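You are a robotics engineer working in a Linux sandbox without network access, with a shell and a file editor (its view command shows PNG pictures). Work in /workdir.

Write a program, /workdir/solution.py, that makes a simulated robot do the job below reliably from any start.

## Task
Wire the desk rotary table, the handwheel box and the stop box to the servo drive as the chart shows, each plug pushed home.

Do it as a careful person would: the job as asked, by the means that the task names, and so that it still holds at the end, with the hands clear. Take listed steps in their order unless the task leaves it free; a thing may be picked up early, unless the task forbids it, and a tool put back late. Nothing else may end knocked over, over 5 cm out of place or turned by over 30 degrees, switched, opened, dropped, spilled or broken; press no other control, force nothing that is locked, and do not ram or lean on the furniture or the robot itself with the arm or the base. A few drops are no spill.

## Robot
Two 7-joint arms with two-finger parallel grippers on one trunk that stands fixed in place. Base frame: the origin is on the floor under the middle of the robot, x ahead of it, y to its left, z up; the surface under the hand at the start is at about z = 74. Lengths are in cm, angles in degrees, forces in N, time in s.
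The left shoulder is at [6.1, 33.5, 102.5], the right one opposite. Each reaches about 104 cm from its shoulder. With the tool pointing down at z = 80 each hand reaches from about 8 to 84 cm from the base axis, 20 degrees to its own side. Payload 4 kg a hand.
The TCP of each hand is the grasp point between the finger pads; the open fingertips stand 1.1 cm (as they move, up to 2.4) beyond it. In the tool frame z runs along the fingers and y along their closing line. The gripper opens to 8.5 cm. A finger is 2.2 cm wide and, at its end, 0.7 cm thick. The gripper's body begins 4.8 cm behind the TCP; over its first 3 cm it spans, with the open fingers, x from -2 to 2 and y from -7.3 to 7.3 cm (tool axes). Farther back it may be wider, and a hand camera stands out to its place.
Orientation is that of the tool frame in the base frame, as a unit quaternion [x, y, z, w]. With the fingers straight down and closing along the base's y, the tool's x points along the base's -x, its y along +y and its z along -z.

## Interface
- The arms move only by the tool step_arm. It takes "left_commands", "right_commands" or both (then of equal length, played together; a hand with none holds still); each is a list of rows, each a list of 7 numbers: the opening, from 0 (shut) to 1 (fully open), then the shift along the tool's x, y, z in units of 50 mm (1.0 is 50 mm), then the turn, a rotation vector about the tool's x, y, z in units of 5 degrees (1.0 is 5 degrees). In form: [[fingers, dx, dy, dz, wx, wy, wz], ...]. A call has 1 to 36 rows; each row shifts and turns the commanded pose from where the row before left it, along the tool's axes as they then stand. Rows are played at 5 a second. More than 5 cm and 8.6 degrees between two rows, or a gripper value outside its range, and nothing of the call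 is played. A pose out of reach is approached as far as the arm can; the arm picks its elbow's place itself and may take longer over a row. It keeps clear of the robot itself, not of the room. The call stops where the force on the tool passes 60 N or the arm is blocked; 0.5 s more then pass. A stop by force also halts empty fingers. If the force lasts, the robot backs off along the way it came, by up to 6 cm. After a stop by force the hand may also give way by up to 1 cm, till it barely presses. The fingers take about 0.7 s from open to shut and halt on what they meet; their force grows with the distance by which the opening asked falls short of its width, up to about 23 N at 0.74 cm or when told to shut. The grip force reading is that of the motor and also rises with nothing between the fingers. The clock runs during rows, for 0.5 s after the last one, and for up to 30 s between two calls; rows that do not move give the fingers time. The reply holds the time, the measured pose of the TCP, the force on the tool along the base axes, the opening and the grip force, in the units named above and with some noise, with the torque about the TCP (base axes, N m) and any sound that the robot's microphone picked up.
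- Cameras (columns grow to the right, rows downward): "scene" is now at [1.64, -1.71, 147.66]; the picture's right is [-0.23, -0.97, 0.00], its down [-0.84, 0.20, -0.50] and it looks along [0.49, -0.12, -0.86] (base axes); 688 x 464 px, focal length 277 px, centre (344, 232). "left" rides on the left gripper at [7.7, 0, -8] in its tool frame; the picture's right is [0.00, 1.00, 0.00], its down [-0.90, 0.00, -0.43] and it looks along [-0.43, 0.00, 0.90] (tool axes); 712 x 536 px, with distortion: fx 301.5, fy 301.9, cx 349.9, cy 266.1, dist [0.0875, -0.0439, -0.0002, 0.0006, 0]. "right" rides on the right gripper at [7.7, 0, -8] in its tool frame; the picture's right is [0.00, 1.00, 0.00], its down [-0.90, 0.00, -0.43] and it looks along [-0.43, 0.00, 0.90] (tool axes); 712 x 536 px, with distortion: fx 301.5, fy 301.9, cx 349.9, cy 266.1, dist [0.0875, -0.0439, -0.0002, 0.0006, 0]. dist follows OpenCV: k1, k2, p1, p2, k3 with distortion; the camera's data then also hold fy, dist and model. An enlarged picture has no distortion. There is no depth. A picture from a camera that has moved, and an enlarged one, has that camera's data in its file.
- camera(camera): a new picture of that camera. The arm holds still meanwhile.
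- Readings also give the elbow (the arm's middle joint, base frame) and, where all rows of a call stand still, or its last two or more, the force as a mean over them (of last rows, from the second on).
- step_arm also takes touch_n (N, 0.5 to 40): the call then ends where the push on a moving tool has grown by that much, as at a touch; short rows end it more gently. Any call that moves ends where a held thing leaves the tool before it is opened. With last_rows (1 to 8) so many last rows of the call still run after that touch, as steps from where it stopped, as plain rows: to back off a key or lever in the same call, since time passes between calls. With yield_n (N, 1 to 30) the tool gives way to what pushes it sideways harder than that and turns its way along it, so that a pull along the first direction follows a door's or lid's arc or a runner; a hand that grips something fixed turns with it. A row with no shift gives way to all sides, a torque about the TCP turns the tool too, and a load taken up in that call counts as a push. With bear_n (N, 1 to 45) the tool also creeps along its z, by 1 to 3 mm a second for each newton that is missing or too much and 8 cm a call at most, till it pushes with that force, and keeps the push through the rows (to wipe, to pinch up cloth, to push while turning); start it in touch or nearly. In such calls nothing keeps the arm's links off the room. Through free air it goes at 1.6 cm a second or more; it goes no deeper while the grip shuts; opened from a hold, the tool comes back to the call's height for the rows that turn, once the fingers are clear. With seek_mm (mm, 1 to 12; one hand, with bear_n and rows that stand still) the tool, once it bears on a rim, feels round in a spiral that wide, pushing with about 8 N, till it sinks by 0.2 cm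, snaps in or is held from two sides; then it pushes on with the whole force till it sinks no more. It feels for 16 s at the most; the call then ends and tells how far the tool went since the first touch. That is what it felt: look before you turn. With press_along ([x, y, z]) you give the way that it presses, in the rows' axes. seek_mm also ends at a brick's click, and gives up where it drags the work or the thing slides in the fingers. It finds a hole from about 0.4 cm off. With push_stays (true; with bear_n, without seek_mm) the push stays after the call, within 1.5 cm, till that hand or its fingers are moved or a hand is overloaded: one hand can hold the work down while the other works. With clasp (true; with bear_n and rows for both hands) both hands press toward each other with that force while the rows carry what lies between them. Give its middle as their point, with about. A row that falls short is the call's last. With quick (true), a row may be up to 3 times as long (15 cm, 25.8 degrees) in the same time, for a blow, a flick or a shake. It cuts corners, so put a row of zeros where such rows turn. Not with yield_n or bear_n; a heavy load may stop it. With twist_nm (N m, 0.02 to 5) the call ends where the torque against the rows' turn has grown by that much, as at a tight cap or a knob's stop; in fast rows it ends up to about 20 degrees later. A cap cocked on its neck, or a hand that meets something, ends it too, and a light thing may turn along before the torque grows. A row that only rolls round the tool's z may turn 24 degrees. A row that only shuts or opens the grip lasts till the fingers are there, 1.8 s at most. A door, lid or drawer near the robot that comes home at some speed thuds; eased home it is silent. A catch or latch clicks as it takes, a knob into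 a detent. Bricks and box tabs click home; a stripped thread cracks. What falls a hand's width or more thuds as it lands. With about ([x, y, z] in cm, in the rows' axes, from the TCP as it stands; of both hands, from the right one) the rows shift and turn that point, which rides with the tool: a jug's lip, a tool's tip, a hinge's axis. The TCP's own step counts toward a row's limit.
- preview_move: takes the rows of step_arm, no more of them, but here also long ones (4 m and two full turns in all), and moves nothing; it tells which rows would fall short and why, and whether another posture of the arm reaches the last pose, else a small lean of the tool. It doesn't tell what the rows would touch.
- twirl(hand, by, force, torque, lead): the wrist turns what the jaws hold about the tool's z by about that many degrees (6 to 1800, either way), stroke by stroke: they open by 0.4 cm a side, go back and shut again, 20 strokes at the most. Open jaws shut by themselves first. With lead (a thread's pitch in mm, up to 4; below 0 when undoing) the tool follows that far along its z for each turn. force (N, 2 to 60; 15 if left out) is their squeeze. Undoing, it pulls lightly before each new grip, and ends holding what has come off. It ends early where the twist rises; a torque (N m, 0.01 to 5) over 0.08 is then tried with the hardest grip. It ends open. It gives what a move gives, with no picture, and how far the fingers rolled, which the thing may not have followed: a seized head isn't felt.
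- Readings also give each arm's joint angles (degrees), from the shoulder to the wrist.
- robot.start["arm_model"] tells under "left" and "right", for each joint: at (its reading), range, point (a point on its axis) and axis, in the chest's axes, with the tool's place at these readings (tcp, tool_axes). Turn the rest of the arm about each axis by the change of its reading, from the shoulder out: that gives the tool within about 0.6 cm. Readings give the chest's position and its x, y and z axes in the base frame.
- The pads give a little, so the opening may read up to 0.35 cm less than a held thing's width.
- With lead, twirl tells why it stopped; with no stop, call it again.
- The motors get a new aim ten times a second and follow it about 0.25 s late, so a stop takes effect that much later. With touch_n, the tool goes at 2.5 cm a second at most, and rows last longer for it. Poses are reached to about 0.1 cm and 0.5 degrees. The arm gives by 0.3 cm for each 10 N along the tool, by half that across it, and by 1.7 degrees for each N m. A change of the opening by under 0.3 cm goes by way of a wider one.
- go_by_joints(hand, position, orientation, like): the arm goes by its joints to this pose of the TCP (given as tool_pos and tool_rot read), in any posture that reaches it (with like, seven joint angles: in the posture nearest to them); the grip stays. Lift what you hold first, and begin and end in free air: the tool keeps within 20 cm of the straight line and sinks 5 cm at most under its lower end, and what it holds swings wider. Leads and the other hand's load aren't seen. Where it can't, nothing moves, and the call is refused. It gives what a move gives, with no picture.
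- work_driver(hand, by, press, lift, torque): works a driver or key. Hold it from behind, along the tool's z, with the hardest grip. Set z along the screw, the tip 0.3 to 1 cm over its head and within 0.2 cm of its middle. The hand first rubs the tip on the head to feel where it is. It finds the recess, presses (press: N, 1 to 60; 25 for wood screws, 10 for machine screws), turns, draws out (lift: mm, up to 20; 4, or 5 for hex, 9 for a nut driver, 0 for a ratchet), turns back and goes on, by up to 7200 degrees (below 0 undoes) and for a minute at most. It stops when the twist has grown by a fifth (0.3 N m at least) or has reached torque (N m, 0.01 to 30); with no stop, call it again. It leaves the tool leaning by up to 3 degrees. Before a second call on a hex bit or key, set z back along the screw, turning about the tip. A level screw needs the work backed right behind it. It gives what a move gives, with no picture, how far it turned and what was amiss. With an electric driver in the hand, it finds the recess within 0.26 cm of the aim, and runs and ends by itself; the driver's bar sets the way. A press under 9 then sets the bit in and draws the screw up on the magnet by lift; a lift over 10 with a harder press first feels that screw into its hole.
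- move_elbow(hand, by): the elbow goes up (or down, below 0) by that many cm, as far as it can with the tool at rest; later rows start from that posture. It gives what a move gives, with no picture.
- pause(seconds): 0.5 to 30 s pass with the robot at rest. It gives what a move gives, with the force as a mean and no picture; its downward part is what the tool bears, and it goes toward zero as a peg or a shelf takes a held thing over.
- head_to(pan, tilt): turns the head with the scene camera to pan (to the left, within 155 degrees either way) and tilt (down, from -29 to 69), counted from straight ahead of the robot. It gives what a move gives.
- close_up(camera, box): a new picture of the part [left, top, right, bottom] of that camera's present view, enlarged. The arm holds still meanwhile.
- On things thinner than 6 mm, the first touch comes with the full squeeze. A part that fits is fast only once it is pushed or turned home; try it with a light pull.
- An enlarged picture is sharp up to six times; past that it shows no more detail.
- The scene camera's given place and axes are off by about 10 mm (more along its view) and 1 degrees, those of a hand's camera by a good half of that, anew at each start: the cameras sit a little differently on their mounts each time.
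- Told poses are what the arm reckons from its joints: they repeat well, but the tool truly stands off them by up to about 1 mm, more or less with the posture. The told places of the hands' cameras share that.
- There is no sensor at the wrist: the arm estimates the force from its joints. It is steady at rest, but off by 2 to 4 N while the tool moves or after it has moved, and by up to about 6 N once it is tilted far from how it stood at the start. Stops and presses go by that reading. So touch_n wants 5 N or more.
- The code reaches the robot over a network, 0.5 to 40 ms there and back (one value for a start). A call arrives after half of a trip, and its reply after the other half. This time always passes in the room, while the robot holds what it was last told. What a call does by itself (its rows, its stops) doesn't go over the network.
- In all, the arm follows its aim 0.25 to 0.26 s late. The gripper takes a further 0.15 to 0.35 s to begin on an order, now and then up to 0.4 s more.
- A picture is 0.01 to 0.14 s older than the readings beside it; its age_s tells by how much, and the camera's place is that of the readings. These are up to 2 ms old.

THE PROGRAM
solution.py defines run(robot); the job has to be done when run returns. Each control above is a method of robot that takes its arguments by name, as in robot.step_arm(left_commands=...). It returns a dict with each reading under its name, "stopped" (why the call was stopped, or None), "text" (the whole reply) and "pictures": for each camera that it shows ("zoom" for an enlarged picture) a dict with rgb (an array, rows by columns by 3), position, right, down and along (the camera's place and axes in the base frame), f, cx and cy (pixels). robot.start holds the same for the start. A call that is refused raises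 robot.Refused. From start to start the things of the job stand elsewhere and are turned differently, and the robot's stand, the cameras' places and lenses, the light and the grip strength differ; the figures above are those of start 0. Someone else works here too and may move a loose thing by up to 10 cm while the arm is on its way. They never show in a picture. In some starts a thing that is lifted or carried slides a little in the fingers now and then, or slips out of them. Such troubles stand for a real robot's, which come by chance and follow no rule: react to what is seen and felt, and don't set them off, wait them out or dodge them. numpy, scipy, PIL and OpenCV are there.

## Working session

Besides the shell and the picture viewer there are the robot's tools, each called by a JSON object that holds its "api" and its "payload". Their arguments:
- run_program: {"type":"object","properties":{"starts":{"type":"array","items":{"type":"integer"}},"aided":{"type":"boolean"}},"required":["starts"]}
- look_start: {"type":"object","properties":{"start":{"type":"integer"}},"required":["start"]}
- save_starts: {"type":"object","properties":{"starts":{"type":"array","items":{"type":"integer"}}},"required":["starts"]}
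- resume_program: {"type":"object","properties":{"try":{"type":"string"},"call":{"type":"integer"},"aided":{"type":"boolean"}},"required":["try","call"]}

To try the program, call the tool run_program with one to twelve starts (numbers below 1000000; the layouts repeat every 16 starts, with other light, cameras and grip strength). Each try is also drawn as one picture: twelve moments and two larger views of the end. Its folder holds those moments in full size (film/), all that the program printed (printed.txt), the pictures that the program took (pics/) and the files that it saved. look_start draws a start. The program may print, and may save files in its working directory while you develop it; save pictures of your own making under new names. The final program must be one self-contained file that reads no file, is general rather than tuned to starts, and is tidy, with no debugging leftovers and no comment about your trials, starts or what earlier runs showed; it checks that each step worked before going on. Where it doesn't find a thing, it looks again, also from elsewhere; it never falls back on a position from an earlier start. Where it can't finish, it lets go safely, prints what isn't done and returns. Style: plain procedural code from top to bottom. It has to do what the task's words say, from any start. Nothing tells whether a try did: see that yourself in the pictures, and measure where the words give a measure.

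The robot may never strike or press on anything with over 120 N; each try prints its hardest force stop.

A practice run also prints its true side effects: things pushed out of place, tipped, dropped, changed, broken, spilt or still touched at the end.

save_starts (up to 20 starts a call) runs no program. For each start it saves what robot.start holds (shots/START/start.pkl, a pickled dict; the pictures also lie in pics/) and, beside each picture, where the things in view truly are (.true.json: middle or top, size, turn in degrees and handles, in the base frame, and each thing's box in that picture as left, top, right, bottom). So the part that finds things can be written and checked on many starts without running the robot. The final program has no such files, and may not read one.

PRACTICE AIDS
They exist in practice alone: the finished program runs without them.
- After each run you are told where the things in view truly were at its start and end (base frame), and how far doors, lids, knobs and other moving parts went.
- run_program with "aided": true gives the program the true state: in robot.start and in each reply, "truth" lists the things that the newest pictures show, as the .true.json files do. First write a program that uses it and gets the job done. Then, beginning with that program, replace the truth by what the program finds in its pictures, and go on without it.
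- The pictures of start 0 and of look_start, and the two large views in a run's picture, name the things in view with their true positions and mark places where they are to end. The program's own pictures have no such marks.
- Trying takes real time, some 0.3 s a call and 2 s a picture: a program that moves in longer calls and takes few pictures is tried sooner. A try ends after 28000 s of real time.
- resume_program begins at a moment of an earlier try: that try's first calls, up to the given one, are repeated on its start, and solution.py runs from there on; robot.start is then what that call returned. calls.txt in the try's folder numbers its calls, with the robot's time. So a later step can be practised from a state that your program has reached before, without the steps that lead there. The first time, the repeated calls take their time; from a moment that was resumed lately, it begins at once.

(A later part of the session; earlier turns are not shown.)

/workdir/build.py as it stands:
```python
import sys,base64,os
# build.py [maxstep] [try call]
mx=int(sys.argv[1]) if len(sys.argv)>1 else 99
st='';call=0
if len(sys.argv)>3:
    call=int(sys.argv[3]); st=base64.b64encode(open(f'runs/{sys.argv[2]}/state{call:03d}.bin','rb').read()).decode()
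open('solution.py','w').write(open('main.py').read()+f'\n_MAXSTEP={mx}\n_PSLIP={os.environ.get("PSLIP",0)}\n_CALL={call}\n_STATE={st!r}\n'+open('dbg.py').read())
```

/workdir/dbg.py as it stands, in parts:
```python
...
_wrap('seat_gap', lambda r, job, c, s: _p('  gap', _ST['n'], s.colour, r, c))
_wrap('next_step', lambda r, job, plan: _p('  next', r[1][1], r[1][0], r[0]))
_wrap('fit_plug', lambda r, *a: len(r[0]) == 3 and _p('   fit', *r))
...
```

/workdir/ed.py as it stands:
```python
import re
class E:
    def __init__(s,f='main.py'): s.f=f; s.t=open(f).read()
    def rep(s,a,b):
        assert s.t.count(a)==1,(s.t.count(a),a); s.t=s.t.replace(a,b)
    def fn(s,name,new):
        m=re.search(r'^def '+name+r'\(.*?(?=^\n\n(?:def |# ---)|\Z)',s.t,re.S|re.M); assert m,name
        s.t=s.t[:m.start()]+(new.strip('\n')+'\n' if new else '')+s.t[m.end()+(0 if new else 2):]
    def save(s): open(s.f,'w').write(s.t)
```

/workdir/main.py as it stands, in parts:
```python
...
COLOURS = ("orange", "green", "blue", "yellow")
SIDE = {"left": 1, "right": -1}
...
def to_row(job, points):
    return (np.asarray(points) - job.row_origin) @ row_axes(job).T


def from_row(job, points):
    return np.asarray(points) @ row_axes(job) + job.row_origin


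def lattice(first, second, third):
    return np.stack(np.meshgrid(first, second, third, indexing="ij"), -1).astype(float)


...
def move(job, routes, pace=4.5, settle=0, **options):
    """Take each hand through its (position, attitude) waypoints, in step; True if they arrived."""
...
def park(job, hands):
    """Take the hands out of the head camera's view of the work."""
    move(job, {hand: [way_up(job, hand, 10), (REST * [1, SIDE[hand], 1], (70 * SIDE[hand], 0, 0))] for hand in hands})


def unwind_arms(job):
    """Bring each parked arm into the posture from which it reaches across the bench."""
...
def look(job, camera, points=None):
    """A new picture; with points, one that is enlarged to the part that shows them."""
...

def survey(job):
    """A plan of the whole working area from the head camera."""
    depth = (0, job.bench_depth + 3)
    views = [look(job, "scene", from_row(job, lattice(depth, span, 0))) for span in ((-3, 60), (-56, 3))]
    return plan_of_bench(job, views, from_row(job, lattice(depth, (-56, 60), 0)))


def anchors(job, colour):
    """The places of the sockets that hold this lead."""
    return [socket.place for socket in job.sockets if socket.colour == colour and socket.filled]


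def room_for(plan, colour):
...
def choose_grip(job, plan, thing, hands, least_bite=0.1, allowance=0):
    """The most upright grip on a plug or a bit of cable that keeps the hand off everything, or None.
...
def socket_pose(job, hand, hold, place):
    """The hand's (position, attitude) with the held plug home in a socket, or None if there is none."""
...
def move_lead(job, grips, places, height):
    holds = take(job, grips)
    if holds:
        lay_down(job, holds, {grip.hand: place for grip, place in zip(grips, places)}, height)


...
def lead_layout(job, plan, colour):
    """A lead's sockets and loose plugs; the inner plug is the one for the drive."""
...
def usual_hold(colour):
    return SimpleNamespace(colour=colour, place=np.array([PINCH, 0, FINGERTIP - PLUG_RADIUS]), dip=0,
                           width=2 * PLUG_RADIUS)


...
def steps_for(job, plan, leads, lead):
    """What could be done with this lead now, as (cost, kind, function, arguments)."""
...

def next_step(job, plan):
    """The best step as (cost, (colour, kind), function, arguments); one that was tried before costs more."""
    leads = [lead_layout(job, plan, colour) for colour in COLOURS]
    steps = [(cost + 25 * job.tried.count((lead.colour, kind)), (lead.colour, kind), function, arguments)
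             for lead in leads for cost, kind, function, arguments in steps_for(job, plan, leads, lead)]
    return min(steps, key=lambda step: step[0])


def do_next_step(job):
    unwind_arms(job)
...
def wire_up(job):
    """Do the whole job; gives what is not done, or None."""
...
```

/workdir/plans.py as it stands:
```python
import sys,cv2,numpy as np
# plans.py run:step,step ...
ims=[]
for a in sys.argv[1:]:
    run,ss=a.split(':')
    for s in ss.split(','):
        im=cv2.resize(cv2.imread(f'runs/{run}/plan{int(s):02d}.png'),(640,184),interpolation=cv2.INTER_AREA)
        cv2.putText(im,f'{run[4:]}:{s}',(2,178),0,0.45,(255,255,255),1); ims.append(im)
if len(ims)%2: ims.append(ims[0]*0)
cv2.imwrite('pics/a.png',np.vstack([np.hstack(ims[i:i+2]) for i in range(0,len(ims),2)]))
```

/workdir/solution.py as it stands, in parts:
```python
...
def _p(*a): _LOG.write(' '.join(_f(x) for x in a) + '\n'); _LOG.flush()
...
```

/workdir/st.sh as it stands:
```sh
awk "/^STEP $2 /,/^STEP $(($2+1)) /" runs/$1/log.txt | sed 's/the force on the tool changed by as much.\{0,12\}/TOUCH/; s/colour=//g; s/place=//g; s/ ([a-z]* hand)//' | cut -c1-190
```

{"api": "run_program", "payload": {"starts": [26,38,43,39,34,40], "aided": true}}

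```text
start 26: the program ran to its end; ended at 462 s after 302 calls; force stops 0; side effects: none; picture: runs/014_start26/film.png
truly, at the start (base frame, cm): orange lead middle [45.7, 3.7, 74.3]; orange plug middle [46.6, 25.8, 74.8], turned 85.0 degrees; orange plug middle [44.8, -18.5, 74.7], turned -3.0 degrees; green lead middle [47.8, 22.6, 74.3]; green plug middle [54.5, 43.8, 74.7], turned -19.0 degrees; green plug middle [41.2, 1.3, 74.7], turned -19.0 degrees; blue lead middle [35.7, 13.9, 74.3]; blue plug middle [33.5, 35.9, 74.7], turned 6.0 degrees; blue plug middle [38.2, -8.2, 74.7], turned 6.0 degrees; yellow lead middle [31.4, -3.6, 74.3]; yellow plug middle [32.3, 18.5, 74.7], turned -3.0 degrees; yellow plug middle [30.7, -25.8, 74.7], turned -3.0 degrees; wiring chart middle [75.2, 19.2, 91.4], turned -83.0 degrees
truly, at the end (base frame, cm): orange lead middle [42.1, 23.5, 76.5]; orange plug middle [52.7, 35.1, 78.2], turned -177.0 degrees; orange plug middle [52.7, 12.0, 78.2], turned -71.0 degrees; green lead middle [41.1, 23.3, 76.0]; green plug middle [52.7, 28.9, 78.2], turned -91.0 degrees; green plug middle [52.7, 18.0, 78.2], turned -40.0 degrees; blue lead middle [41.0, -5.1, 76.1]; blue plug middle [52.7, 0.0, 78.2], turned 115.0 degrees; blue plug middle [52.7, -10.5, 78.2], turned -71.0 degrees; yellow lead middle [42.8, -7.3, 76.8]; yellow plug middle [52.7, 6.0, 78.2], turned 23.0 degrees; yellow plug middle [52.7, -20.7, 78.2], turned -102.0 degrees; cracked disc middle [34.5, -64.0, 74.8], turned -90.0 degrees; magnet rotor middle [36.5, 70.0, 76.1], turned -90.0 degrees; new disc middle [44.5, -56.0, 76.2], turned -90.0 degrees; disc carrier middle [44.5, -56.0, 75.1], turned -90.0 degrees
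All plugs are home.

start 38: the program ran to its end; ended at 423 s after 265 calls; force stops 0; side effects: none; picture: runs/014_start38/film.png
truly, at the start (base frame, cm): orange lead middle [43.4, -15.7, 74.3]; orange plug middle [44.5, 6.5, 74.7], turned -3.0 degrees; orange plug middle [42.5, -37.9, 74.7], turned -3.0 degrees; green lead middle [36.3, -5.5, 74.3]; green plug middle [32.9, 16.4, 74.7], turned 9.0 degrees; green plug middle [39.9, -27.2, 74.7], turned 7.0 degrees; blue lead middle [33.7, -13.3, 74.4]; blue plug middle [35.7, 8.5, 74.7], turned 7.0 degrees; blue plug middle [35.1, -34.9, 74.7], turned 17.0 degrees; yellow lead middle [26.9, -24.4, 74.3]; yellow plug middle [29.7, -2.4, 74.7], turned -8.0 degrees; yellow plug middle [24.3, -46.4, 74.7], turned -8.0 degrees; wiring chart middle [74.2, -7.7, 91.4], turned -93.0 degrees
truly, at the end (base frame, cm): orange lead middle [37.1, 3.4, 76.5]; orange plug middle [47.7, 15.1, 78.2], turned 98.0 degrees; orange plug middle [47.7, -8.0, 78.2], turned -14.0 degrees; green lead middle [36.1, 3.3, 76.0]; green plug middle [47.7, 8.9, 78.2], turned 111.0 degrees; green plug middle [47.7, -2.0, 78.2], turned -71.0 degrees; blue lead middle [36.1, -25.1, 76.0]; blue plug middle [47.7, -20.0, 78.2], turned 142.0 degrees; blue plug middle [47.7, -30.5, 78.2], turned -52.0 degrees; yellow lead middle [37.8, -27.3, 76.7]; yellow plug middle [47.7, -14.0, 78.2], turned -148.0 degrees; yellow plug middle [47.7, -40.7, 78.2], turned -15.0 degrees; magnet rotor middle [31.5, 50.0, 76.1], turned -90.0 degrees; motor stator middle [42.5, 71.0, 77.6], turned -90.0 degrees; new disc middle [39.5, -76.0, 76.2], turned -90.0 degrees; disc carrier middle [39.5, -76.0, 75.1], turned -90.0 degrees
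All plugs are home.

start 43: the program ran to its end; ended at 521 s after 340 calls; force stops 0; side effects: none; picture: runs/014_start43/film.png
truly, at the start (base frame, cm): orange lead middle [43.3, -15.7, 74.3]; orange plug middle [43.1, 6.4, 74.8], turned 89.0 degrees; orange plug middle [44.5, -37.7, 74.7], turned 1.0 degrees; green lead middle [38.6, 10.4, 74.5]; green plug middle [33.6, 31.6, 74.7], turned 16.0 degrees; green plug middle [47.5, -9.6, 74.8], turned 114.0 degrees; blue lead middle [44.5, -2.3, 74.4]; blue plug middle [44.8, 19.7, 74.7], turned 1.0 degrees; blue plug middle [46.1, -24.4, 74.7], turned 7.0 degrees; yellow lead middle [28.1, -7.9, 74.3]; yellow plug middle [30.9, 14.1, 74.7], turned -8.0 degrees; yellow plug middle [25.4, -30.0, 74.7], turned -8.0 degrees; wiring chart middle [69.2, -6.3, 91.4], turned -92.0 degrees
truly, at the end (base frame, cm): orange lead middle [37.1, 8.5, 76.5]; orange plug middle [47.7, 20.1, 78.2], turned 169.0 degrees; orange plug middle [47.7, -3.0, 78.2], turned 56.0 degrees; green lead middle [36.4, 8.6, 76.1]; green plug middle [47.7, 13.9, 78.2], turned -88.0 degrees; green plug middle [47.7, 3.0, 78.2], turned -91.0 degrees; blue lead middle [36.1, -19.8, 76.0]; blue plug middle [47.7, -15.0, 78.2], turned -97.0 degrees; blue plug middle [47.7, -25.5, 78.2], turned -76.0 degrees; yellow lead middle [37.8, -22.3, 76.7]; yellow plug middle [47.7, -9.0, 78.2], turned 107.0 degrees; yellow plug middle [47.7, -35.7, 78.2], turned 41.0 degrees; magnet rotor middle [31.5, 55.0, 76.1], turned -90.0 degrees; new disc middle [39.5, -71.0, 76.2], turned -90.0 degrees; disc carrier middle [39.5, -71.0, 75.1], turned -90.0 degrees; cracked disc middle [29.5, -79.0, 74.8], turned -90.0 degrees
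All plugs are home.

start 39: the program ran to its end; ended at 418 s after 265 calls; force stops 0; side effects: none; picture: runs/014_start39/film.png
truly, at the start (base frame, cm): orange lead middle [44.6, 20.8, 74.3]; orange plug middle [46.7, 42.9, 74.7], turned -5.0 degrees; orange plug middle [42.8, -1.3, 74.7], turned -5.0 degrees; green lead middle [38.6, 21.4, 74.3]; green plug middle [41.7, 43.4, 74.7], turned -8.0 degrees; green plug middle [35.8, -0.6, 74.7], turned -8.0 degrees; blue lead middle [44.9, 4.2, 74.3]; blue plug middle [43.1, 26.3, 74.8], turned 94.0 degrees; blue plug middle [45.4, -18.0, 74.7], turned 1.0 degrees; yellow lead middle [30.4, -2.0, 74.3]; yellow plug middle [25.1, 19.6, 74.7], turned 14.0 degrees; yellow plug middle [36.0, -23.4, 74.7], turned 14.0 degrees; wiring chart middle [73.3, 9.4, 91.4], turned -95.0 degrees; motor cover middle [49.0, 66.5, 75.0], turned -70.0 degrees
truly, at the end (base frame, cm): orange lead middle [37.1, 23.6, 76.5]; orange plug middle [47.7, 35.1, 78.1], turned -167.0 degrees; orange plug middle [47.7, 12.0, 78.2], turned -82.0 degrees; green lead middle [36.1, 23.3, 76.0]; green plug middle [47.7, 28.9, 78.2], turned -105.0 degrees; green plug middle [47.7, 18.0, 78.2], turned -27.0 degrees; blue lead middle [36.0, -5.1, 76.0]; blue plug middle [47.7, 0.0, 78.2], turned 133.0 degrees; blue plug middle [47.7, -10.5, 78.2], turned 85.0 degrees; yellow lead middle [37.8, -7.3, 76.8]; yellow plug middle [47.7, 6.0, 78.2], turned -96.0 degrees; yellow plug middle [47.7, -20.7, 78.2], turned 105.0 degrees; cracked disc middle [29.5, -64.0, 74.8], turned -90.0 degrees; new disc middle [39.5, -56.0, 76.2], turned -90.0 degrees; magnet rotor middle [31.5, 70.0, 76.1], turned -90.0 degrees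; disc carrier middle [39.5, -56.0, 75.1], turned -90.0 degrees
All plugs are home.

start 34: the program ran to its end; ended at 397 s after 262 calls; force stops 0; side effects: none; picture: runs/014_start34/film.png
truly, at the start (base frame, cm): orange lead middle [48.3, -10.9, 74.4]; orange plug middle [46.8, 11.2, 74.8], turned 96.0 degrees; orange plug middle [49.0, -33.1, 74.7], turned 2.0 degrees; green lead middle [47.2, 0.4, 74.3]; green plug middle [49.2, 22.5, 74.7], turned -5.0 degrees; green plug middle [45.4, -21.7, 74.7], turned -6.0 degrees; blue lead middle [37.4, -12.4, 74.3]; blue plug middle [38.2, 9.7, 74.7], turned -2.0 degrees; blue plug middle [37.0, -34.6, 74.7], turned -2.0 degrees; yellow lead middle [30.0, -16.2, 74.3]; yellow plug middle [29.1, 6.0, 74.7], turned 2.0 degrees; yellow plug middle [31.2, -38.4, 74.7], turned 2.0 degrees; wiring chart middle [73.6, 1.5, 91.4], turned -85.0 degrees; motor cover middle [54.0, 51.5, 75.0], turned -70.0 degrees
truly, at the end (base frame, cm): orange lead middle [42.1, 8.5, 76.4]; orange plug middle [52.7, 20.1, 78.2], turned 129.0 degrees; orange plug middle [52.7, -3.0, 78.2], turned 30.0 degrees; green lead middle [41.1, 8.3, 75.9]; green plug middle [52.7, 13.9, 78.2], turned -99.0 degrees; green plug middle [52.7, 3.0, 78.1], turned -2.0 degrees; blue lead middle [41.0, -20.1, 76.0]; blue plug middle [52.7, -15.0, 78.2], turned 149.0 degrees; blue plug middle [52.7, -25.5, 78.2], turned 52.0 degrees; yellow lead middle [42.8, -22.3, 76.7]; yellow plug middle [52.7, -9.0, 78.2], turned 116.0 degrees; yellow plug middle [52.7, -35.7, 78.2], turned -71.0 degrees; magnet rotor middle [36.5, 55.0, 76.1], turned -90.0 degrees; new disc middle [44.5, -71.0, 76.2], turned -90.0 degrees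; disc carrier middle [44.5, -71.0, 75.1], turned -90.0 degrees; cracked disc middle [34.5, -79.0, 74.8], turned -90.0 degrees
All plugs are home.

start 40: the program ran to its end; ended at 417 s after 276 calls; force stops 0; side effects: none; picture: runs/014_start40/film.png
truly, at the start (base frame, cm): orange lead middle [51.8, -4.3, 74.3]; orange plug middle [51.8, 17.9, 74.7], turned 0.0 degrees; orange plug middle [52.1, -26.5, 74.7], turned 0.0 degrees; green lead middle [40.6, 3.4, 74.6]; green plug middle [46.4, 24.4, 74.7], turned -12.0 degrees; green plug middle [40.0, -18.1, 74.7], turned 16.0 degrees; blue lead middle [44.0, -7.1, 74.3]; blue plug middle [42.1, 14.6, 74.7], turned 104.0 degrees; blue plug middle [42.0, -29.2, 74.7], turned -9.0 degrees; yellow lead middle [37.4, -11.8, 74.3]; yellow plug middle [40.2, 10.3, 74.7], turned -44.0 degrees; yellow plug middle [34.8, -33.8, 74.7], turned -8.0 degrees; wiring chart middle [78.0, -1.1, 91.4], turned -94.0 degrees
truly, at the end (base frame, cm): orange lead middle [47.1, 8.5, 76.5]; orange plug middle [57.7, 20.1, 78.2], turned 144.0 degrees; orange plug middle [57.7, -3.0, 78.2], turned 25.0 degrees; green lead middle [46.0, 8.3, 76.0]; green plug middle [57.7, 13.9, 78.2], turned 169.0 degrees; green plug middle [57.7, 3.0, 78.2], turned 49.0 degrees; blue lead middle [46.0, -20.2, 76.1]; blue plug middle [57.7, -15.0, 78.2], turned 100.0 degrees; blue plug middle [57.7, -25.5, 78.2], turned -45.0 degrees; yellow lead middle [48.0, -22.4, 76.0]; yellow plug middle [57.7, -9.0, 78.2], turned 178.0 degrees; yellow plug middle [57.7, -35.7, 78.2], turned -55.0 degrees; magnet rotor middle [41.5, 55.0, 76.1], turned -90.0 degrees; cracked disc middle [39.5, -79.0, 74.8], turned -90.0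 degrees; new disc middle [49.5, -71.0, 76.2], turned -90.0 degrees; disc carrier middle [49.5, -71.0, 75.1], turned -90.0 degrees
All plugs are home.
```

```bash
cd /workdir; python3 sm.py 014_start43 014_start26 014_start40 | sed 's/ push+//g' | cut -c1-130; PSLIP=0.4 python3 build.py 26
```

```text
== 014_start43

1@29 MOVE-y24 R(25,-30,-96)r-10p0 c7 L(31,14,82) c0 lay(34,-54) lay(25,-11)
2@52 DRAW-g45 L(34,32,102) c0 lay(34,45)
3@66 DRAW-b64 R(46,-24,-78)r25p0 c18 NOPICK
4@77 FREE-g85 L~(41,10,114) c0 lay(34,10)
5@91 DRAW-o59 L(44,7,82)r-5p0 c9 lay(38,40)
6@105 WIRE-g41 R(37,2,-70) c1 L(32,45,84) c0
7@144 DRAW-b89 R(46,-20,-78)r25p0 c18 lay(38,-58)
8@158 FREE-o81 R(39,-31,-104) c11 lay(35,-27)
9@172 FREE-o106 R(35,-27,-114) c10 lay(33,-23)
10@186 DRAW-o89 L(43,17,106)r-5p0 c19 lay(38,40)
11@201 DRAW-b95 R(37,-49,-90) c0 lay(38,-58)
12@215 WIRE-o1 R(41,-4,-84) c1 L(38,40,90) c0
13@254 WIRE-b1 L(39,-14,82) c1 R(38,-58,-90) c0
14@293 WIRE-y1 L(25,-10,96) c1 R(34,-54,-78) c0
== 014_start26
 <unwind>
1@32 MOVE-y20 L(32,18,86) c0 R(31,-26,-90) c0 lay(31,4) lay(38,-39)
2@55 MOVE-b20 R(38,-8,-82) c1 L(33,36,96) c0 lay(45,-41) lay(36,2)
3@78 MOVE-o25 L(47,26,86) c10 R(45,-18,-90) c0 lay(45,53) lay(31,12)
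4@101 FREE-g65 L~(47,24,58) c0 lay(39,18)
5@115 MOVE-g28 R(40,-5,-72) c8 L(50,36,60)r-10p0 c7 lay(44,18) lay(31,60)
6@138 WIRE-g2 R(44,18,-66) c1 L(31,60,102) c1
7@177 WIRE-o1 R(31,12,-104) c1 L(45,53,66) c0
8@216 WIRE-b1 L(37,2,100) c1 R(45,-41,-74) c0
9@255 WIRE-y1 L(31,4,90) c1 R(38,-39,-72) c0
== 014_start40

1@29 MOVE-o23 R(52,-26,-90) c5 L(52,18,86) c0 lay(35,-3) lay(35,41)
2@52 DRAW-b45 R(42,-29,-96) c0 lay(42,-58)
3@66 MOVE-y20 L(40,10,78) c0 R(35,-34,-96) c0 lay(46,-11) lay(49,-54)
4@89 MOVE-b25 L(39,-14,100) c10 R(42,-58,-90) c0 lay(35,-15) lay(35,-58)
5@112 WIRE-g0 L(46,19,80) c0 R(39,-25,-94) c0
6@151 WIRE-o1 R(35,-3,-80) c1 L(35,41,86) c0
7@190 WIRE-b1 L(35,-15,84) c1 R(35,-59,-86) c0
8@229 WIRE-y1 L(46,-11,90) c1 R(49,-55,-80) c0
```

{"api": "run_program", "payload": {"starts": [48,49,51,57,60,61], "aided": true}}

```text
start 48: the program ran to its end; ended at 495 s after 324 calls; force stops 0; side effects: none; picture: runs/015_start48/film.png
truly, at the start (base frame, cm): orange lead middle [43.0, -11.6, 74.3]; orange plug middle [46.2, 10.4, 74.7], turned -9.0 degrees; orange plug middle [41.6, -33.7, 74.7], turned 1.0 degrees; green lead middle [40.3, -1.5, 74.3]; green plug middle [45.2, 20.2, 74.7], turned -13.0 degrees; green plug middle [35.7, -23.2, 74.7], turned -13.0 degrees; blue lead middle [39.1, -18.7, 74.3]; blue plug middle [39.8, 3.5, 74.7], turned 77.0 degrees; blue plug middle [38.9, -40.9, 74.7], turned 2.0 degrees; yellow lead middle [27.9, -21.8, 74.3]; yellow plug middle [29.9, 0.4, 74.7], turned -5.0 degrees; yellow plug middle [26.1, -43.9, 74.7], turned -5.0 degrees; wiring chart middle [70.5, -7.4, 91.4], turned -80.0 degrees
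truly, at the end (base frame, cm): orange lead middle [37.1, 3.5, 76.5]; orange plug middle [47.7, 15.1, 78.2], turned 98.0 degrees; orange plug middle [47.7, -8.0, 78.2], turned 86.0 degrees; green lead middle [36.1, 3.3, 76.0]; green plug middle [47.7, 8.9, 78.2], turned 106.0 degrees; green plug middle [47.7, -2.0, 78.2], turned -68.0 degrees; blue lead middle [36.0, -25.1, 76.0]; blue plug middle [47.7, -20.0, 78.2], turned 143.0 degrees; blue plug middle [47.7, -30.5, 78.2], turned -1.0 degrees; yellow lead middle [37.8, -27.3, 76.8]; yellow plug middle [47.7, -14.0, 78.2], turned 85.0 degrees; yellow plug middle [47.7, -40.7, 78.2], turned 90.0 degrees; magnet rotor middle [31.5, 50.0, 76.1], turned -90.0 degrees; motor stator middle [42.5, 71.0, 77.6], turned -90.0 degrees; new disc middle [39.5, -76.0, 76.2], turned -90.0 degrees; disc carrier middle [39.5, -76.0, 75.1], turned -90.0 degrees
All plugs are home.

start 49: the program ran to its end; ended at 437 s after 287 calls; force stops 0; side effects: none; picture: runs/015_start49/film.png
truly, at the start (base frame, cm): orange lead middle [60.0, 14.1, 74.3]; orange plug middle [61.8, 36.2, 74.7], turned -4.0 degrees; orange plug middle [58.6, -8.1, 74.7], turned -4.0 degrees; green lead middle [53.0, 14.3, 74.3]; green plug middle [53.5, 36.5, 74.7], turned -2.0 degrees; green plug middle [53.7, -7.9, 74.7], turned 4.0 degrees; blue lead middle [49.3, -11.0, 74.3]; blue plug middle [46.3, 11.0, 74.7], turned 8.0 degrees; blue plug middle [52.6, -32.9, 74.7], turned 8.0 degrees; yellow lead middle [50.2, 1.7, 74.3]; yellow plug middle [48.4, 23.8, 74.7], turned 3.0 degrees; yellow plug middle [52.5, -20.4, 74.7], turned 5.0 degrees
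truly, at the end (base frame, cm): orange lead middle [52.1, 18.5, 76.6]; orange plug middle [62.7, 30.1, 78.2], turned -89.0 degrees; orange plug middle [62.7, 7.0, 78.2], turned -64.0 degrees; green lead middle [51.0, 18.3, 76.0]; green plug middle [62.7, 23.9, 78.2], turned 132.0 degrees; green plug middle [62.7, 13.0, 78.2], turned 87.0 degrees; blue lead middle [51.0, -10.2, 76.1]; blue plug middle [62.7, -5.0, 78.2], turned 109.0 degrees; blue plug middle [62.7, -15.5, 78.2], turned -1.0 degrees; yellow lead middle [53.0, -12.4, 76.0]; yellow plug middle [62.7, 1.0, 78.2], turned -149.0 degrees; yellow plug middle [62.7, -25.7, 78.2], turned 43.0 degrees; magnet rotor middle [46.5, 65.0, 76.1], turned -90.0 degrees; cracked disc middle [44.5, -69.0, 74.8], turned -90.0 degrees; new disc middle [54.5, -61.0, 76.2], turned -90.0 degrees; disc carrier middle [54.5, -61.0, 75.1], turned -90.0 degrees
All plugs are home.

start 51: the program ran to its end; ended at 515 s after 338 calls; force stops 0; side effects: none; picture: runs/015_start51/film.png
truly, at the start (base frame, cm): orange lead middle [44.7, -1.4, 74.6]; orange plug middle [47.5, 20.6, 74.7], turned 4.0 degrees; orange plug middle [41.5, -23.4, 74.7], turned -6.0 degrees; green lead middle [47.4, 6.4, 74.3]; green plug middle [50.5, 28.3, 74.7], turned -6.0 degrees; green plug middle [45.4, -15.5, 74.7], turned -4.0 degrees; blue lead middle [44.2, 5.6, 74.4]; blue plug middle [38.3, 27.0, 74.7], turned 15.0 degrees; blue plug middle [50.1, -15.7, 74.7], turned 14.0 degrees; yellow lead middle [29.9, -5.8, 74.3]; yellow plug middle [30.5, 16.4, 74.7], turned -2.0 degrees; yellow plug middle [29.5, -28.0, 74.7], turned -2.0 degrees; wiring chart middle [76.1, -4.1, 91.4], turned -88.0 degrees
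truly, at the end (base frame, cm): orange lead middle [42.1, 18.5, 76.7]; orange plug middle [52.7, 30.1, 78.2], turned -42.0 degrees; orange plug middle [52.7, 7.0, 78.2], turned -112.0 degrees; green lead middle [41.0, 18.2, 76.1]; green plug middle [52.7, 23.9, 78.2], turned 88.0 degrees; green plug middle [52.7, 13.0, 78.2], turned 87.0 degrees; blue lead middle [41.1, -10.2, 76.0]; blue plug middle [52.7, -5.0, 78.2], turned -111.0 degrees; blue plug middle [52.7, -15.5, 78.2], turned -73.0 degrees; yellow lead middle [42.8, -12.3, 76.7]; yellow plug middle [52.7, 1.0, 78.2], turned 29.0 degrees; yellow plug middle [52.7, -25.7, 78.2], turned 61.0 degrees; magnet rotor middle [36.5, 65.0, 76.1], turned -90.0 degrees; cracked disc middle [34.5, -69.0, 74.8], turned -90.0 degrees; new disc middle [44.5, -61.0, 76.2], turned -90.0 degrees; disc carrier middle [44.5, -61.0, 75.1], turned -90.0 degrees
All plugs are home.

start 57: the program ran to its end; ended at 432 s after 289 calls; force stops 0; side effects: none; picture: runs/015_start57/film.png
truly, at the start (base frame, cm): orange lead middle [49.0, 4.6, 74.3]; orange plug middle [48.0, 26.7, 74.7], turned -1.0 degrees; orange plug middle [50.1, -17.5, 74.7], turned -1.0 degrees; green lead middle [45.6, -4.1, 74.5]; green plug middle [50.6, 17.5, 74.7], turned -9.0 degrees; green plug middle [40.5, -25.7, 74.7], turned 165.0 degrees; blue lead middle [34.6, 3.0, 74.3]; blue plug middle [32.9, 25.1, 74.7], turned 4.0 degrees; blue plug middle [36.6, -19.1, 74.7], turned 5.0 degrees; yellow lead middle [40.2, -16.0, 74.3]; yellow plug middle [36.4, 5.8, 74.7], turned 4.0 degrees; yellow plug middle [45.6, -37.5, 74.7], turned 13.0 degrees; wiring chart middle [76.9, 8.9, 91.4], turned -92.0 degrees
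truly, at the end (base frame, cm): orange lead middle [42.7, 12.8, 76.0]; orange plug middle [52.7, 25.1, 78.2], turned -100.0 degrees; orange plug middle [52.7, 2.0, 78.2], turned -87.0 degrees; green lead middle [41.0, 13.5, 76.2]; green plug middle [52.7, 18.9, 78.2], turned -147.0 degrees; green plug middle [52.7, 8.0, 78.2], turned 88.0 degrees; blue lead middle [41.0, -15.1, 76.1]; blue plug middle [52.7, -10.0, 78.2], turned 173.0 degrees; blue plug middle [52.7, -20.5, 78.2], turned -21.0 degrees; yellow lead middle [43.0, -17.3, 76.1]; yellow plug middle [52.7, -4.0, 78.2], turned 119.0 degrees; yellow plug middle [52.7, -30.7, 78.3], turned 160.0 degrees; magnet rotor middle [36.5, 60.0, 76.1], turned -90.0 degrees; new disc middle [44.5, -66.0, 76.2], turned -90.0 degrees; cracked disc middle [34.5, -74.0, 74.8], turned -90.0 degrees; disc carrier middle [44.5, -66.0, 75.1], turned -90.0 degrees
All plugs are home.

start 60: the program ran to its end; ended at 436 s after 288 calls; force stops 0; side effects: none; picture: runs/015_start60/film.png
truly, at the start (base frame, cm): orange lead middle [49.7, -6.5, 74.3]; orange plug middle [50.0, 15.7, 74.7], turned -1.0 degrees; orange plug middle [49.7, -28.7, 74.7], turned -1.0 degrees; green lead middle [45.7, 3.4, 74.3]; green plug middle [46.2, 25.6, 74.7], turned -1.0 degrees; green plug middle [45.6, -18.8, 74.7], turned -1.0 degrees; blue lead middle [39.4, -23.2, 74.3]; blue plug middle [38.5, -1.0, 74.7], turned 2.0 degrees; blue plug middle [40.6, -45.3, 74.7], turned 2.0 degrees; yellow lead middle [31.7, -4.0, 74.3]; yellow plug middle [33.4, 18.1, 74.7], turned -5.0 degrees; yellow plug middle [30.2, -26.2, 74.7], turned -5.0 degrees; wiring chart middle [79.7, -14.7, 91.4], turned -93.0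 degrees
truly, at the end (base frame, cm): orange lead middle [42.1, 3.5, 76.5]; orange plug middle [52.7, 15.1, 78.2], turned 166.0 degrees; orange plug middle [52.7, -8.0, 78.2], turned 4.0 degrees; green lead middle [41.1, 3.3, 76.0]; green plug middle [52.7, 8.9, 78.2], turned 172.0 degrees; green plug middle [52.7, -2.0, 78.2], turned 62.0 degrees; blue lead middle [41.0, -25.1, 76.0]; blue plug middle [52.7, -20.0, 78.2], turned 97.0 degrees; blue plug middle [52.7, -30.5, 78.2], turned 16.0 degrees; yellow lead middle [42.8, -27.3, 76.7]; yellow plug middle [52.7, -14.0, 78.2], turned -146.0 degrees; yellow plug middle [52.7, -40.7, 78.2], turned -1.0 degrees; magnet rotor middle [36.5, 50.0, 76.1], turned -90.0 degrees; motor stator middle [47.5, 71.0, 77.6], turned -90.0 degrees; new disc middle [44.5, -76.0, 76.2], turned -90.0 degrees; disc carrier middle [44.5, -76.0, 75.1], turned -90.0 degrees
All plugs are home.

start 61: the program ran to its end; ended at 495 s after 316 calls; force stops 0; side effects: none; picture: runs/015_start61/film.png
truly, at the start (base frame, cm): orange lead middle [40.7, -12.1, 74.6]; orange plug middle [43.1, 9.9, 74.7], turned -4.0 degrees; orange plug middle [40.6, -34.3, 74.7], turned -176.0 degrees; green lead middle [38.3, -6.5, 74.4]; green plug middle [36.9, 14.8, 74.7], turned -13.0 degrees; green plug middle [46.1, -27.0, 74.7], turned -161.0 degrees; blue lead middle [29.6, -20.8, 74.3]; blue plug middle [30.0, 1.4, 74.7], turned -1.0 degrees; blue plug middle [29.5, -43.0, 74.7], turned -1.0 degrees; yellow lead middle [25.4, -20.1, 74.3]; yellow plug middle [26.9, 2.0, 74.7], turned -4.0 degrees; yellow plug middle [24.2, -42.3, 74.7], turned -4.0 degrees; wiring chart middle [70.4, -18.0, 91.4], turned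 -94.0 degrees
truly, at the end (base frame, cm): orange lead middle [37.1, 3.5, 76.6]; orange plug middle [47.7, 15.1, 78.2], turned 6.0 degrees; orange plug middle [47.7, -8.0, 78.2], turned 35.0 degrees; green lead middle [36.1, 3.4, 76.0]; green plug middle [47.7, 8.9, 78.2], turned -130.0 degrees; green plug middle [47.7, -2.0, 78.2], turned 83.0 degrees; blue lead middle [36.1, -25.2, 76.0]; blue plug middle [47.7, -20.0, 78.2], turned -82.0 degrees; blue plug middle [47.7, -30.5, 78.2], turned -3.0 degrees; yellow lead middle [37.8, -27.4, 76.7]; yellow plug middle [47.7, -14.0, 78.2], turned 90.0 degrees; yellow plug middle [47.7, -40.7, 78.2], turned 83.0 degrees; magnet rotor middle [31.5, 50.0, 76.1], turned -90.0 degrees; motor stator middle [42.5, 71.0, 77.6], turned -90.0 degrees; new disc middle [39.5, -76.0, 76.2], turned -90.0 degrees; disc carrier middle [39.5, -76.0, 75.1], turned -90.0 degrees
All plugs are home.
```

```bash
cd /workdir; python3 sm.py $(ls runs | grep ^015) | sed 's/ c[0-9]*//g; s/push//g' | cut -c1-120 > /tmp/s.txt; for r in $(ls runs | grep ^015); do echo -n "$r: "; awk '/^STEP/{s=$2} /  next/{k=$2"-"$3} /SLIP/{printf "step %s %s %s %s | ", s, k, $(NF-1), $NF}' runs/$r/log.txt; echo; done; grep -E "==|gap|FREE|FAIL|NOP|NOH|<" /tmp/s.txt
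```

```text
015_start48: step 4 move-orange right 0.27 | step 4 move-orange left 0.78 | step 8 wire-yellow right 0.27 | 
015_start49: step 4 wire-orange right 0.89 | step 4 wire-orange left 0.50 | step 5 draw-orange left 0.35 | 
015_start51: step 4 move-green right 0.18 | step 5 wire-green left 0.91 | step 7 wire-orange left 0.13 | 
015_start57: step 1 move-blue left 0.36 | step 3 move-yellow left 0.25 | step 4 wire-green right 0.65 | 
015_start60: step 1 move-yellow right 0.62 | step 2 move-green right 0.54 | step 3 move-orange right 1.00 | 
015_start61: step 3 move-yellow right 0.93 | step 4 move-green right 0.46 | step 8 wire-yellow left 0.71 | 
== 015_start48
 <unwind>
8@247 WIRE-y1 L(27,-14,76) R(28,-58,-82) {row 0: SLIP right 0.27} lay(27,-14) gapinfs gapinfs
== 015_start49
== 015_start51
5@125 WIRE-g1 R(45,11,-82) L(42,55,86) {row 0: SLIP left 0.91} + gapinfs
7@183 WIRE-o1 R(30,7,-94) L(38,50,78) {row 0: SLIP left 0.13} lay(30,7) gapinfs gapinfs
== 015_start57
4@106 WIRE-g1 R(31,8,-102) L(42,50,72) {row 0: SLIP right 0.65} + gapinfs
== 015_start60
== 015_start61
 <unwind>
8@250 WIRE-y1 L(25,-14,86) R(26,-58,-90) {row 0: SLIP left 0.71} + gapinfs
```

```bash
cd /workdir; python3 plans.py 015_start49:5 015_start51:6 015_start57:5 015_start61:9 014_start43:3,4,8,10; ./st.sh 014_start43 3 | sed -n '5,12p'
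```

```text
    . 69 106.70 r [40.48 -24.42 86.81] F [-1.10 -1.90 2.70] w 2.05   
   local 70 [{blue [45.88 -23.71 74.75] yaw=-78 score=1.39}] [[[46.10 -23.90 74.80] 90]]
    . 71 110.00 r [43.01 -23.58 80.86] F [0.00 -0.10 2.00] w 2.05 {'touch_n': 12}  
   local 72 [{blue [45.92 -23.77 74.75] yaw=-78 score=1.32}] [[[46.10 -23.90 74.80] 90]]
    . 73 112.00 r [44.21 -23.46 78.13] F [0.10 -1.00 1.70] w 2.05 {'touch_n': 12}  
    . 74 114.00 r [44.83 -23.35 76.82] F [-1.90 0.40 2.30] w 2.05 {'touch_n': 7}  
    . 75 115.30 r [44.79 -23.36 77.05] F [-3.30 -0.50 8.00] w 1.03   
    . 76 117.10 r [44.79 -23.36 77.05] F [-0.20 0.50 0.90] w 2.00   
```

View /workdir/pics/a.png

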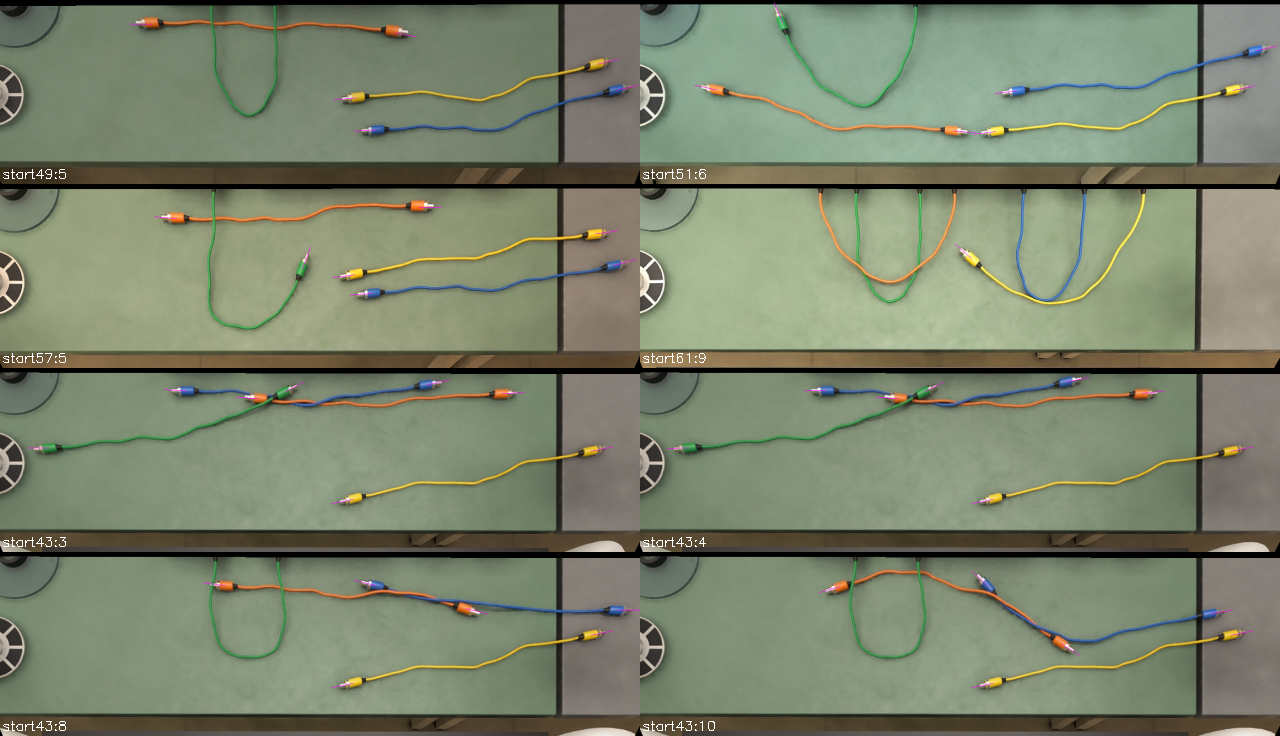

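```bash
cd /workdir; python3 sm.py 014_start34 | cut -c1-40 | grep WIRE | head -1; ls runs/014_start34/state*; cat > fake.py <<'E'

_ph = push_home; _sg = seat_gap; _cnt = [0, 0]
def push_home(job, hand, home):
    import sys
    if sys._getframe(1).f_code.co_name == 'plug_in':
        _cnt[0] += 1
        if _cnt[0] in (1, 4, 5, 7, 8): _p('  HEARD skip'); return True
    return _ph(job, hand, home)
def seat_gap(job, camera, socket):
    r = _sg(job, camera, socket)
    if camera == 'scene' and r < 0.2:
        _cnt[1] += 1
        if _cnt[1] in (1, 2, 3, 8, 11): return np.inf
    return r
E
N=$(python3 sm.py 014_start34 | grep WIRE | head -1 | sed 's/^[0-9]*@//; s/ .*//'); echo $N; python3 build.py 12 014_start34 $N; cat fake.py >> solution.py
```

```text
4@98 WIRE-g7 L(49,22,82)r-10p0 c7 R(46,-
runs/014_start34/state029.bin
runs/014_start34/state052.bin
runs/014_start34/state075.bin
runs/014_start34/state098.bin
runs/014_start34/state137.bin
runs/014_start34/state176.bin
runs/014_start34/state215.bin
98
```

{"api": "resume_program", "payload": {"try": "014_start34", "call": 98, "aided": true}}

```text
start 34: the program ran to its end; ended at 498 s after 221 calls; force stops 0; side effects: none; picture: runs/016_start34/film.png
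truly, at the start (base frame, cm): orange lead middle [48.3, -10.9, 74.4]; orange plug middle [46.8, 11.2, 74.8], turned 96.0 degrees; orange plug middle [49.0, -33.1, 74.7], turned 2.0 degrees; green lead middle [47.2, 0.4, 74.3]; green plug middle [49.2, 22.5, 74.7], turned -5.0 degrees; green plug middle [45.4, -21.7, 74.7], turned -6.0 degrees; blue lead middle [37.4, -12.4, 74.3]; blue plug middle [38.2, 9.7, 74.7], turned -2.0 degrees; blue plug middle [37.0, -34.6, 74.7], turned -2.0 degrees; yellow lead middle [30.0, -16.2, 74.3]; yellow plug middle [29.1, 6.0, 74.7], turned 2.0 degrees; yellow plug middle [31.2, -38.4, 74.7], turned 2.0 degrees; wiring chart middle [73.6, 1.5, 91.4], turned -85.0 degrees; motor cover middle [54.0, 51.5, 75.0], turned -70.0 degrees
truly, at the end (base frame, cm): orange lead middle [42.1, 8.5, 76.4]; orange plug middle [52.7, 20.1, 78.2], turned 137.0 degrees; orange plug middle [52.7, -3.0, 78.2], turned 33.0 degrees; green lead middle [41.1, 8.4, 75.9]; green plug middle [52.7, 13.9, 78.2], turned -95.0 degrees; green plug middle [52.7, 3.0, 78.1], turned -13.0 degrees; blue lead middle [41.0, -20.3, 76.0]; blue plug middle [52.7, -15.0, 78.2], turned 157.0 degrees; blue plug middle [52.7, -25.5, 78.2], turned 57.0 degrees; yellow lead middle [42.8, -22.3, 76.6]; yellow plug middle [52.7, -9.0, 78.2], turned 162.0 degrees; yellow plug middle [52.7, -35.7, 78.2], turned -29.0 degrees; magnet rotor middle [36.5, 55.0, 76.1], turned -90.0 degrees; new disc middle [44.5, -71.0, 76.2], turned -90.0 degrees; disc carrier middle [44.5, -71.0, 75.1], turned -90.0 degrees; cracked disc middle [34.5, -79.0, 74.8], turned -90.0 degrees
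All plugs are home.
```

```bash
cd /workdir; python3 sm.py 016_start34 | sed 's/ [LR]([^ ]* c[0-9]*//g'; grep "^    \." runs/016_start34/log.txt | python3 -c "
import sys,re,numpy as np
L=[(np.linalg.norm([float(x) for x in re.search(r'F \[(.*?)\]',l).group(1).split()]),l.strip()[:110]) for l in sys.stdin if ' F [' in l]
for f,l in sorted(L)[-3:]: print(l)"
```

```text
== 016_start34

1@100 WIRE-g7 <skip> push+ gap0.56s gap0.55l push+ gap-0.04l
2@150 WIRE-o1 push+ <skip> gap-0.07r gap0.39s gap0.42l push+
3@200 WIRE-b1 <skip> push+ gap0.42s gap0.47r push+ gap-0.06r
4@250 WIRE-y1 <skip> <skip> gap0.42s gap0.46r push+ gap0.33s gap0.42r push+ gap-0.02r gap-0.11r
. 126 202.10 r [29.95 -60.11 89.82] F [-4.20 2.20 -0.50] w 2.83
. 175 282.20 r [52.00 -2.94 79.88] F [-3.50 0.40 3.30] w 2.83
. 167 269.20 l [44.83 37.46 76.45] F [-1.30 0.60 4.90] w 1.43
```

```bash
cd /workdir; cat > e5.py <<'EOF'
from ed import E
e=E()
e.rep("SEATED_GAP = 0.2","SEATED_GAP = 0.18")
e.rep('''    hand = "left" if socket.place[1] > 0 else "right"
    home, attitude = socket_pose(job, hand, usual_hold(socket.colour), socket.place)
''','''    poses = {hand: socket_pose(job, hand, usual_hold(socket.colour), socket.place) for hand in SIDE}
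    hand = max(SIDE, key=lambda hand: (poses[hand] is not None, SIDE[hand] * socket.place[1]))
    home, attitude = poses[hand]
''')
e.rep('''        except (job.robot.Refused, ValueError, TypeError, cv2.error) as error:
            print(f"A step was broken off: {error}")''','''        except Exception as error:  # whatever it was, the hands must not keep their load
            print(f"A step was broken off: {error!r}")''')
e.rep('''    undone = wire_up(job)
''','''    try:
        undone = wire_up(job)
    except robot.Refused as error:
        undone = f"the wiring, since the robot refused a call ({error})"
''')
e.save()
EOF
python3 e5.py; cp main.py main_v7.py; cat > fake.py <<'E'

_dn = do_next_step; _cnt = [0]
def do_next_step(job):
    _cnt[0] += 1
    if _cnt[0] > 2: return _dn(job)
    plan = survey(job); lead = lead_layout(job, plan, ('orange', 'yellow')[_cnt[0] - 1])
    plug = lead.outer if _cnt[0] == 2 else lead.inner
    grip = choose_grip(job, plan, plug, SIDE)
    goal = to_row(job, plug.place); goal[0] = job.bench_depth + 4; goal[1] += 3
    move_lead(job, [grip], [(from_row(job, goal), -115)], 4); park(job, SIDE)
E
python3 build.py 14 014_start34 98; cat fake.py >> solution.py
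```

```text
(no output)
```

{"api": "resume_program", "payload": {"try": "014_start34", "call": 98, "aided": true}}

```text
start 34: the program ran to its end; ended at 284 s after 108 calls; force stops 0; side effects: motor lead a on the floor; motor lead b on the floor; stop lead a on the floor; stop lead b on the floor; picture: runs/017_start34/film.png
truly, at the start (base frame, cm): orange lead middle [48.3, -10.9, 74.4]; orange plug middle [46.8, 11.2, 74.8], turned 96.0 degrees; orange plug middle [49.0, -33.1, 74.7], turned 2.0 degrees; green lead middle [47.2, 0.4, 74.3]; green plug middle [49.2, 22.5, 74.7], turned -5.0 degrees; green plug middle [45.4, -21.7, 74.7], turned -6.0 degrees; blue lead middle [37.4, -12.4, 74.3]; blue plug middle [38.2, 9.7, 74.7], turned -2.0 degrees; blue plug middle [37.0, -34.6, 74.7], turned -2.0 degrees; yellow lead middle [30.0, -16.2, 74.3]; yellow plug middle [29.1, 6.0, 74.7], turned 2.0 degrees; yellow plug middle [31.2, -38.4, 74.7], turned 2.0 degrees; wiring chart middle [73.6, 1.5, 91.4], turned -85.0 degrees; motor cover middle [54.0, 51.5, 75.0], turned -70.0 degrees
truly, at the end (base frame, cm): green lead middle [41.0, 8.4, 76.1]; green plug middle [52.7, 13.9, 78.2], turned -114.0 degrees; green plug middle [52.7, 3.0, 78.2], turned 50.0 degrees; blue lead middle [39.5, -36.6, 74.3]; blue plug middle [36.1, -14.9, 74.7], turned 11.0 degrees; blue plug middle [45.1, -58.0, 74.7], turned 15.0 degrees; yellow plug middle [15.2, -28.6, 0.8], turned -43.0 degrees; magnet rotor middle [36.5, 55.0, 76.1], turned -90.0 degrees; new disc middle [44.5, -71.0, 76.2], turned -90.0 degrees; disc carrier middle [44.5, -71.0, 75.1], turned -90.0 degrees; cracked disc middle [34.5, -79.0, 74.8], turned -90.0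 degrees; motor stator middle [47.5, 76.0, 77.6], turned -90.0 degrees; motor cover middle [54.0, 51.5, 75.0], turned -70.0 degrees
cut
```

```bash
cd /workdir; python3 sm.py 017_start34 | cut -c1-110; python3 plans.py 017_start34:1,2,3,4
```

```text
== 017_start34
 R(30,-3,-104) c1 lay(20,-0) <thud, thud> <thud, thud> R(38,-54,-78) c0 lay(20,-51) <thud>
1@128 WIRE-g7 L(49,22,82)r-10p0 c7 R(46,-22,-90) c0 push+ push+
2@167 FREE-o65
3@170 FREE-o90
4@173 FREE-o115
5@176 FREE-y133
6@179 FREE-o140
7@182 FREE-y158
8@185 FREE-o165
9@188 FREE-y183
10@191 FREE-o190
11@194 FREE-y208
12@197 FREE-o215
13@200 FREE-y233
14@203 FREE-o240
15@206
```

View /workdir/pics/a.png

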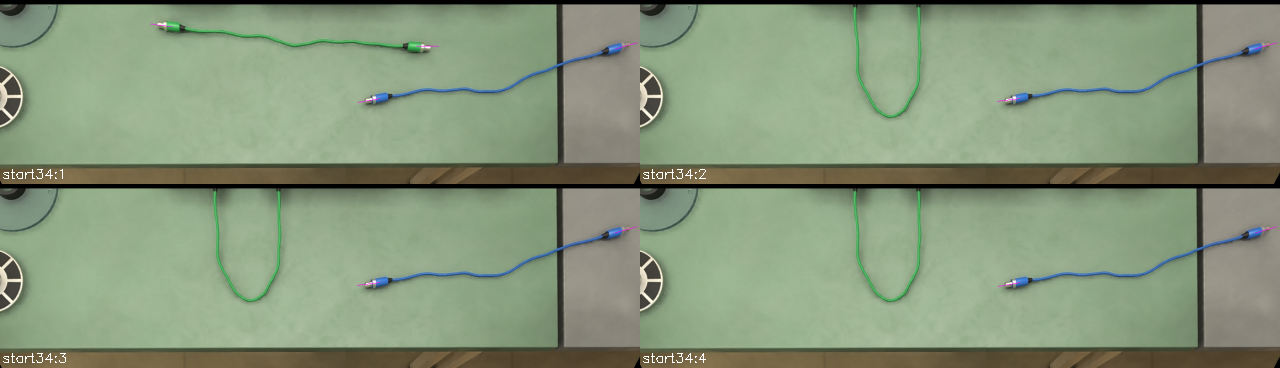

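```bash
cd /workdir; cat > e6.py <<'EOF'
from ed import E
e=E()
e.fn('survey','''
def survey(job):
    """A plan of the working area from the head camera; if that lacks a plug, the hands look from above too."""
    halves = [from_row(job, lattice((0, job.bench_depth + 3), span, 0)) for span in ((-3, 60), (-56, 3))]
    plans = [plan_of_bench(job, [look(job, "scene", half) for half in halves], halves)]
    if len(plans[0].plugs) < sum(not socket.filled for socket in job.sockets):
        move(job, {hand: [(from_row(job, [14, 27 * side, 35]), (job.row_yaw, 0, 0))] for hand, side in SIDE.items()},
             settle=1)
        plans.append(plan_of_bench(job, [look(job, hand, half) for hand, half in zip(SIDE, halves)], halves))
        park(job, SIDE)
    return max(plans, key=lambda plan: len(plan.plugs))
''')
e.fn('next_step','''
def next_step(job, plan):
    """The best step as (cost, (colour, kind), function, arguments), or None; one tried before costs more."""
    leads = [lead_layout(job, plan, colour) for colour in COLOURS]
    leads = [lead for lead in leads if lead.bits or lead.inner or lead.outer]
    steps = [(cost + 25 * job.tried.count((lead.colour, kind)), (lead.colour, kind), function, arguments)
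             for lead in leads for cost, kind, function, arguments in steps_for(job, plan, leads, lead)]
    return min(steps, key=lambda step: step[0], default=None)
''')
e.fn('do_next_step','''
def do_next_step(job):
    """Look at the bench and take the best step; False if no lead that is still needed can be found."""
    unwind_arms(job)
    step = next_step(job, survey(job))
    if step is None:
        return False
    _, name, function, arguments = step
    job.tried.append(name)
    function(job, *arguments)
    park(job, SIDE)
    return True
''')
e.rep('''            do_next_step(job)
            if all''','''            if not do_next_step(job):
                break
            if all''')
e.save()
d=E('dbg.py'); d.rep("lambda r, job, plan: _p('  next'","lambda r, job, plan: r and _p('  next'"); d.save()
EOF
python3 e6.py; cp main.py main_v7.py; cat > fake.py <<'E'

_pb = plan_of_bench
def plan_of_bench(job, views, corners):
    plan = _pb(job, views, corners)
    if views[0].camera == 'scene': plan.plugs = plan.plugs[1:]
    return plan
E
python3 build.py 14 017_start34 128; cat fake.py >> solution.py
```

```text
(no output)
```

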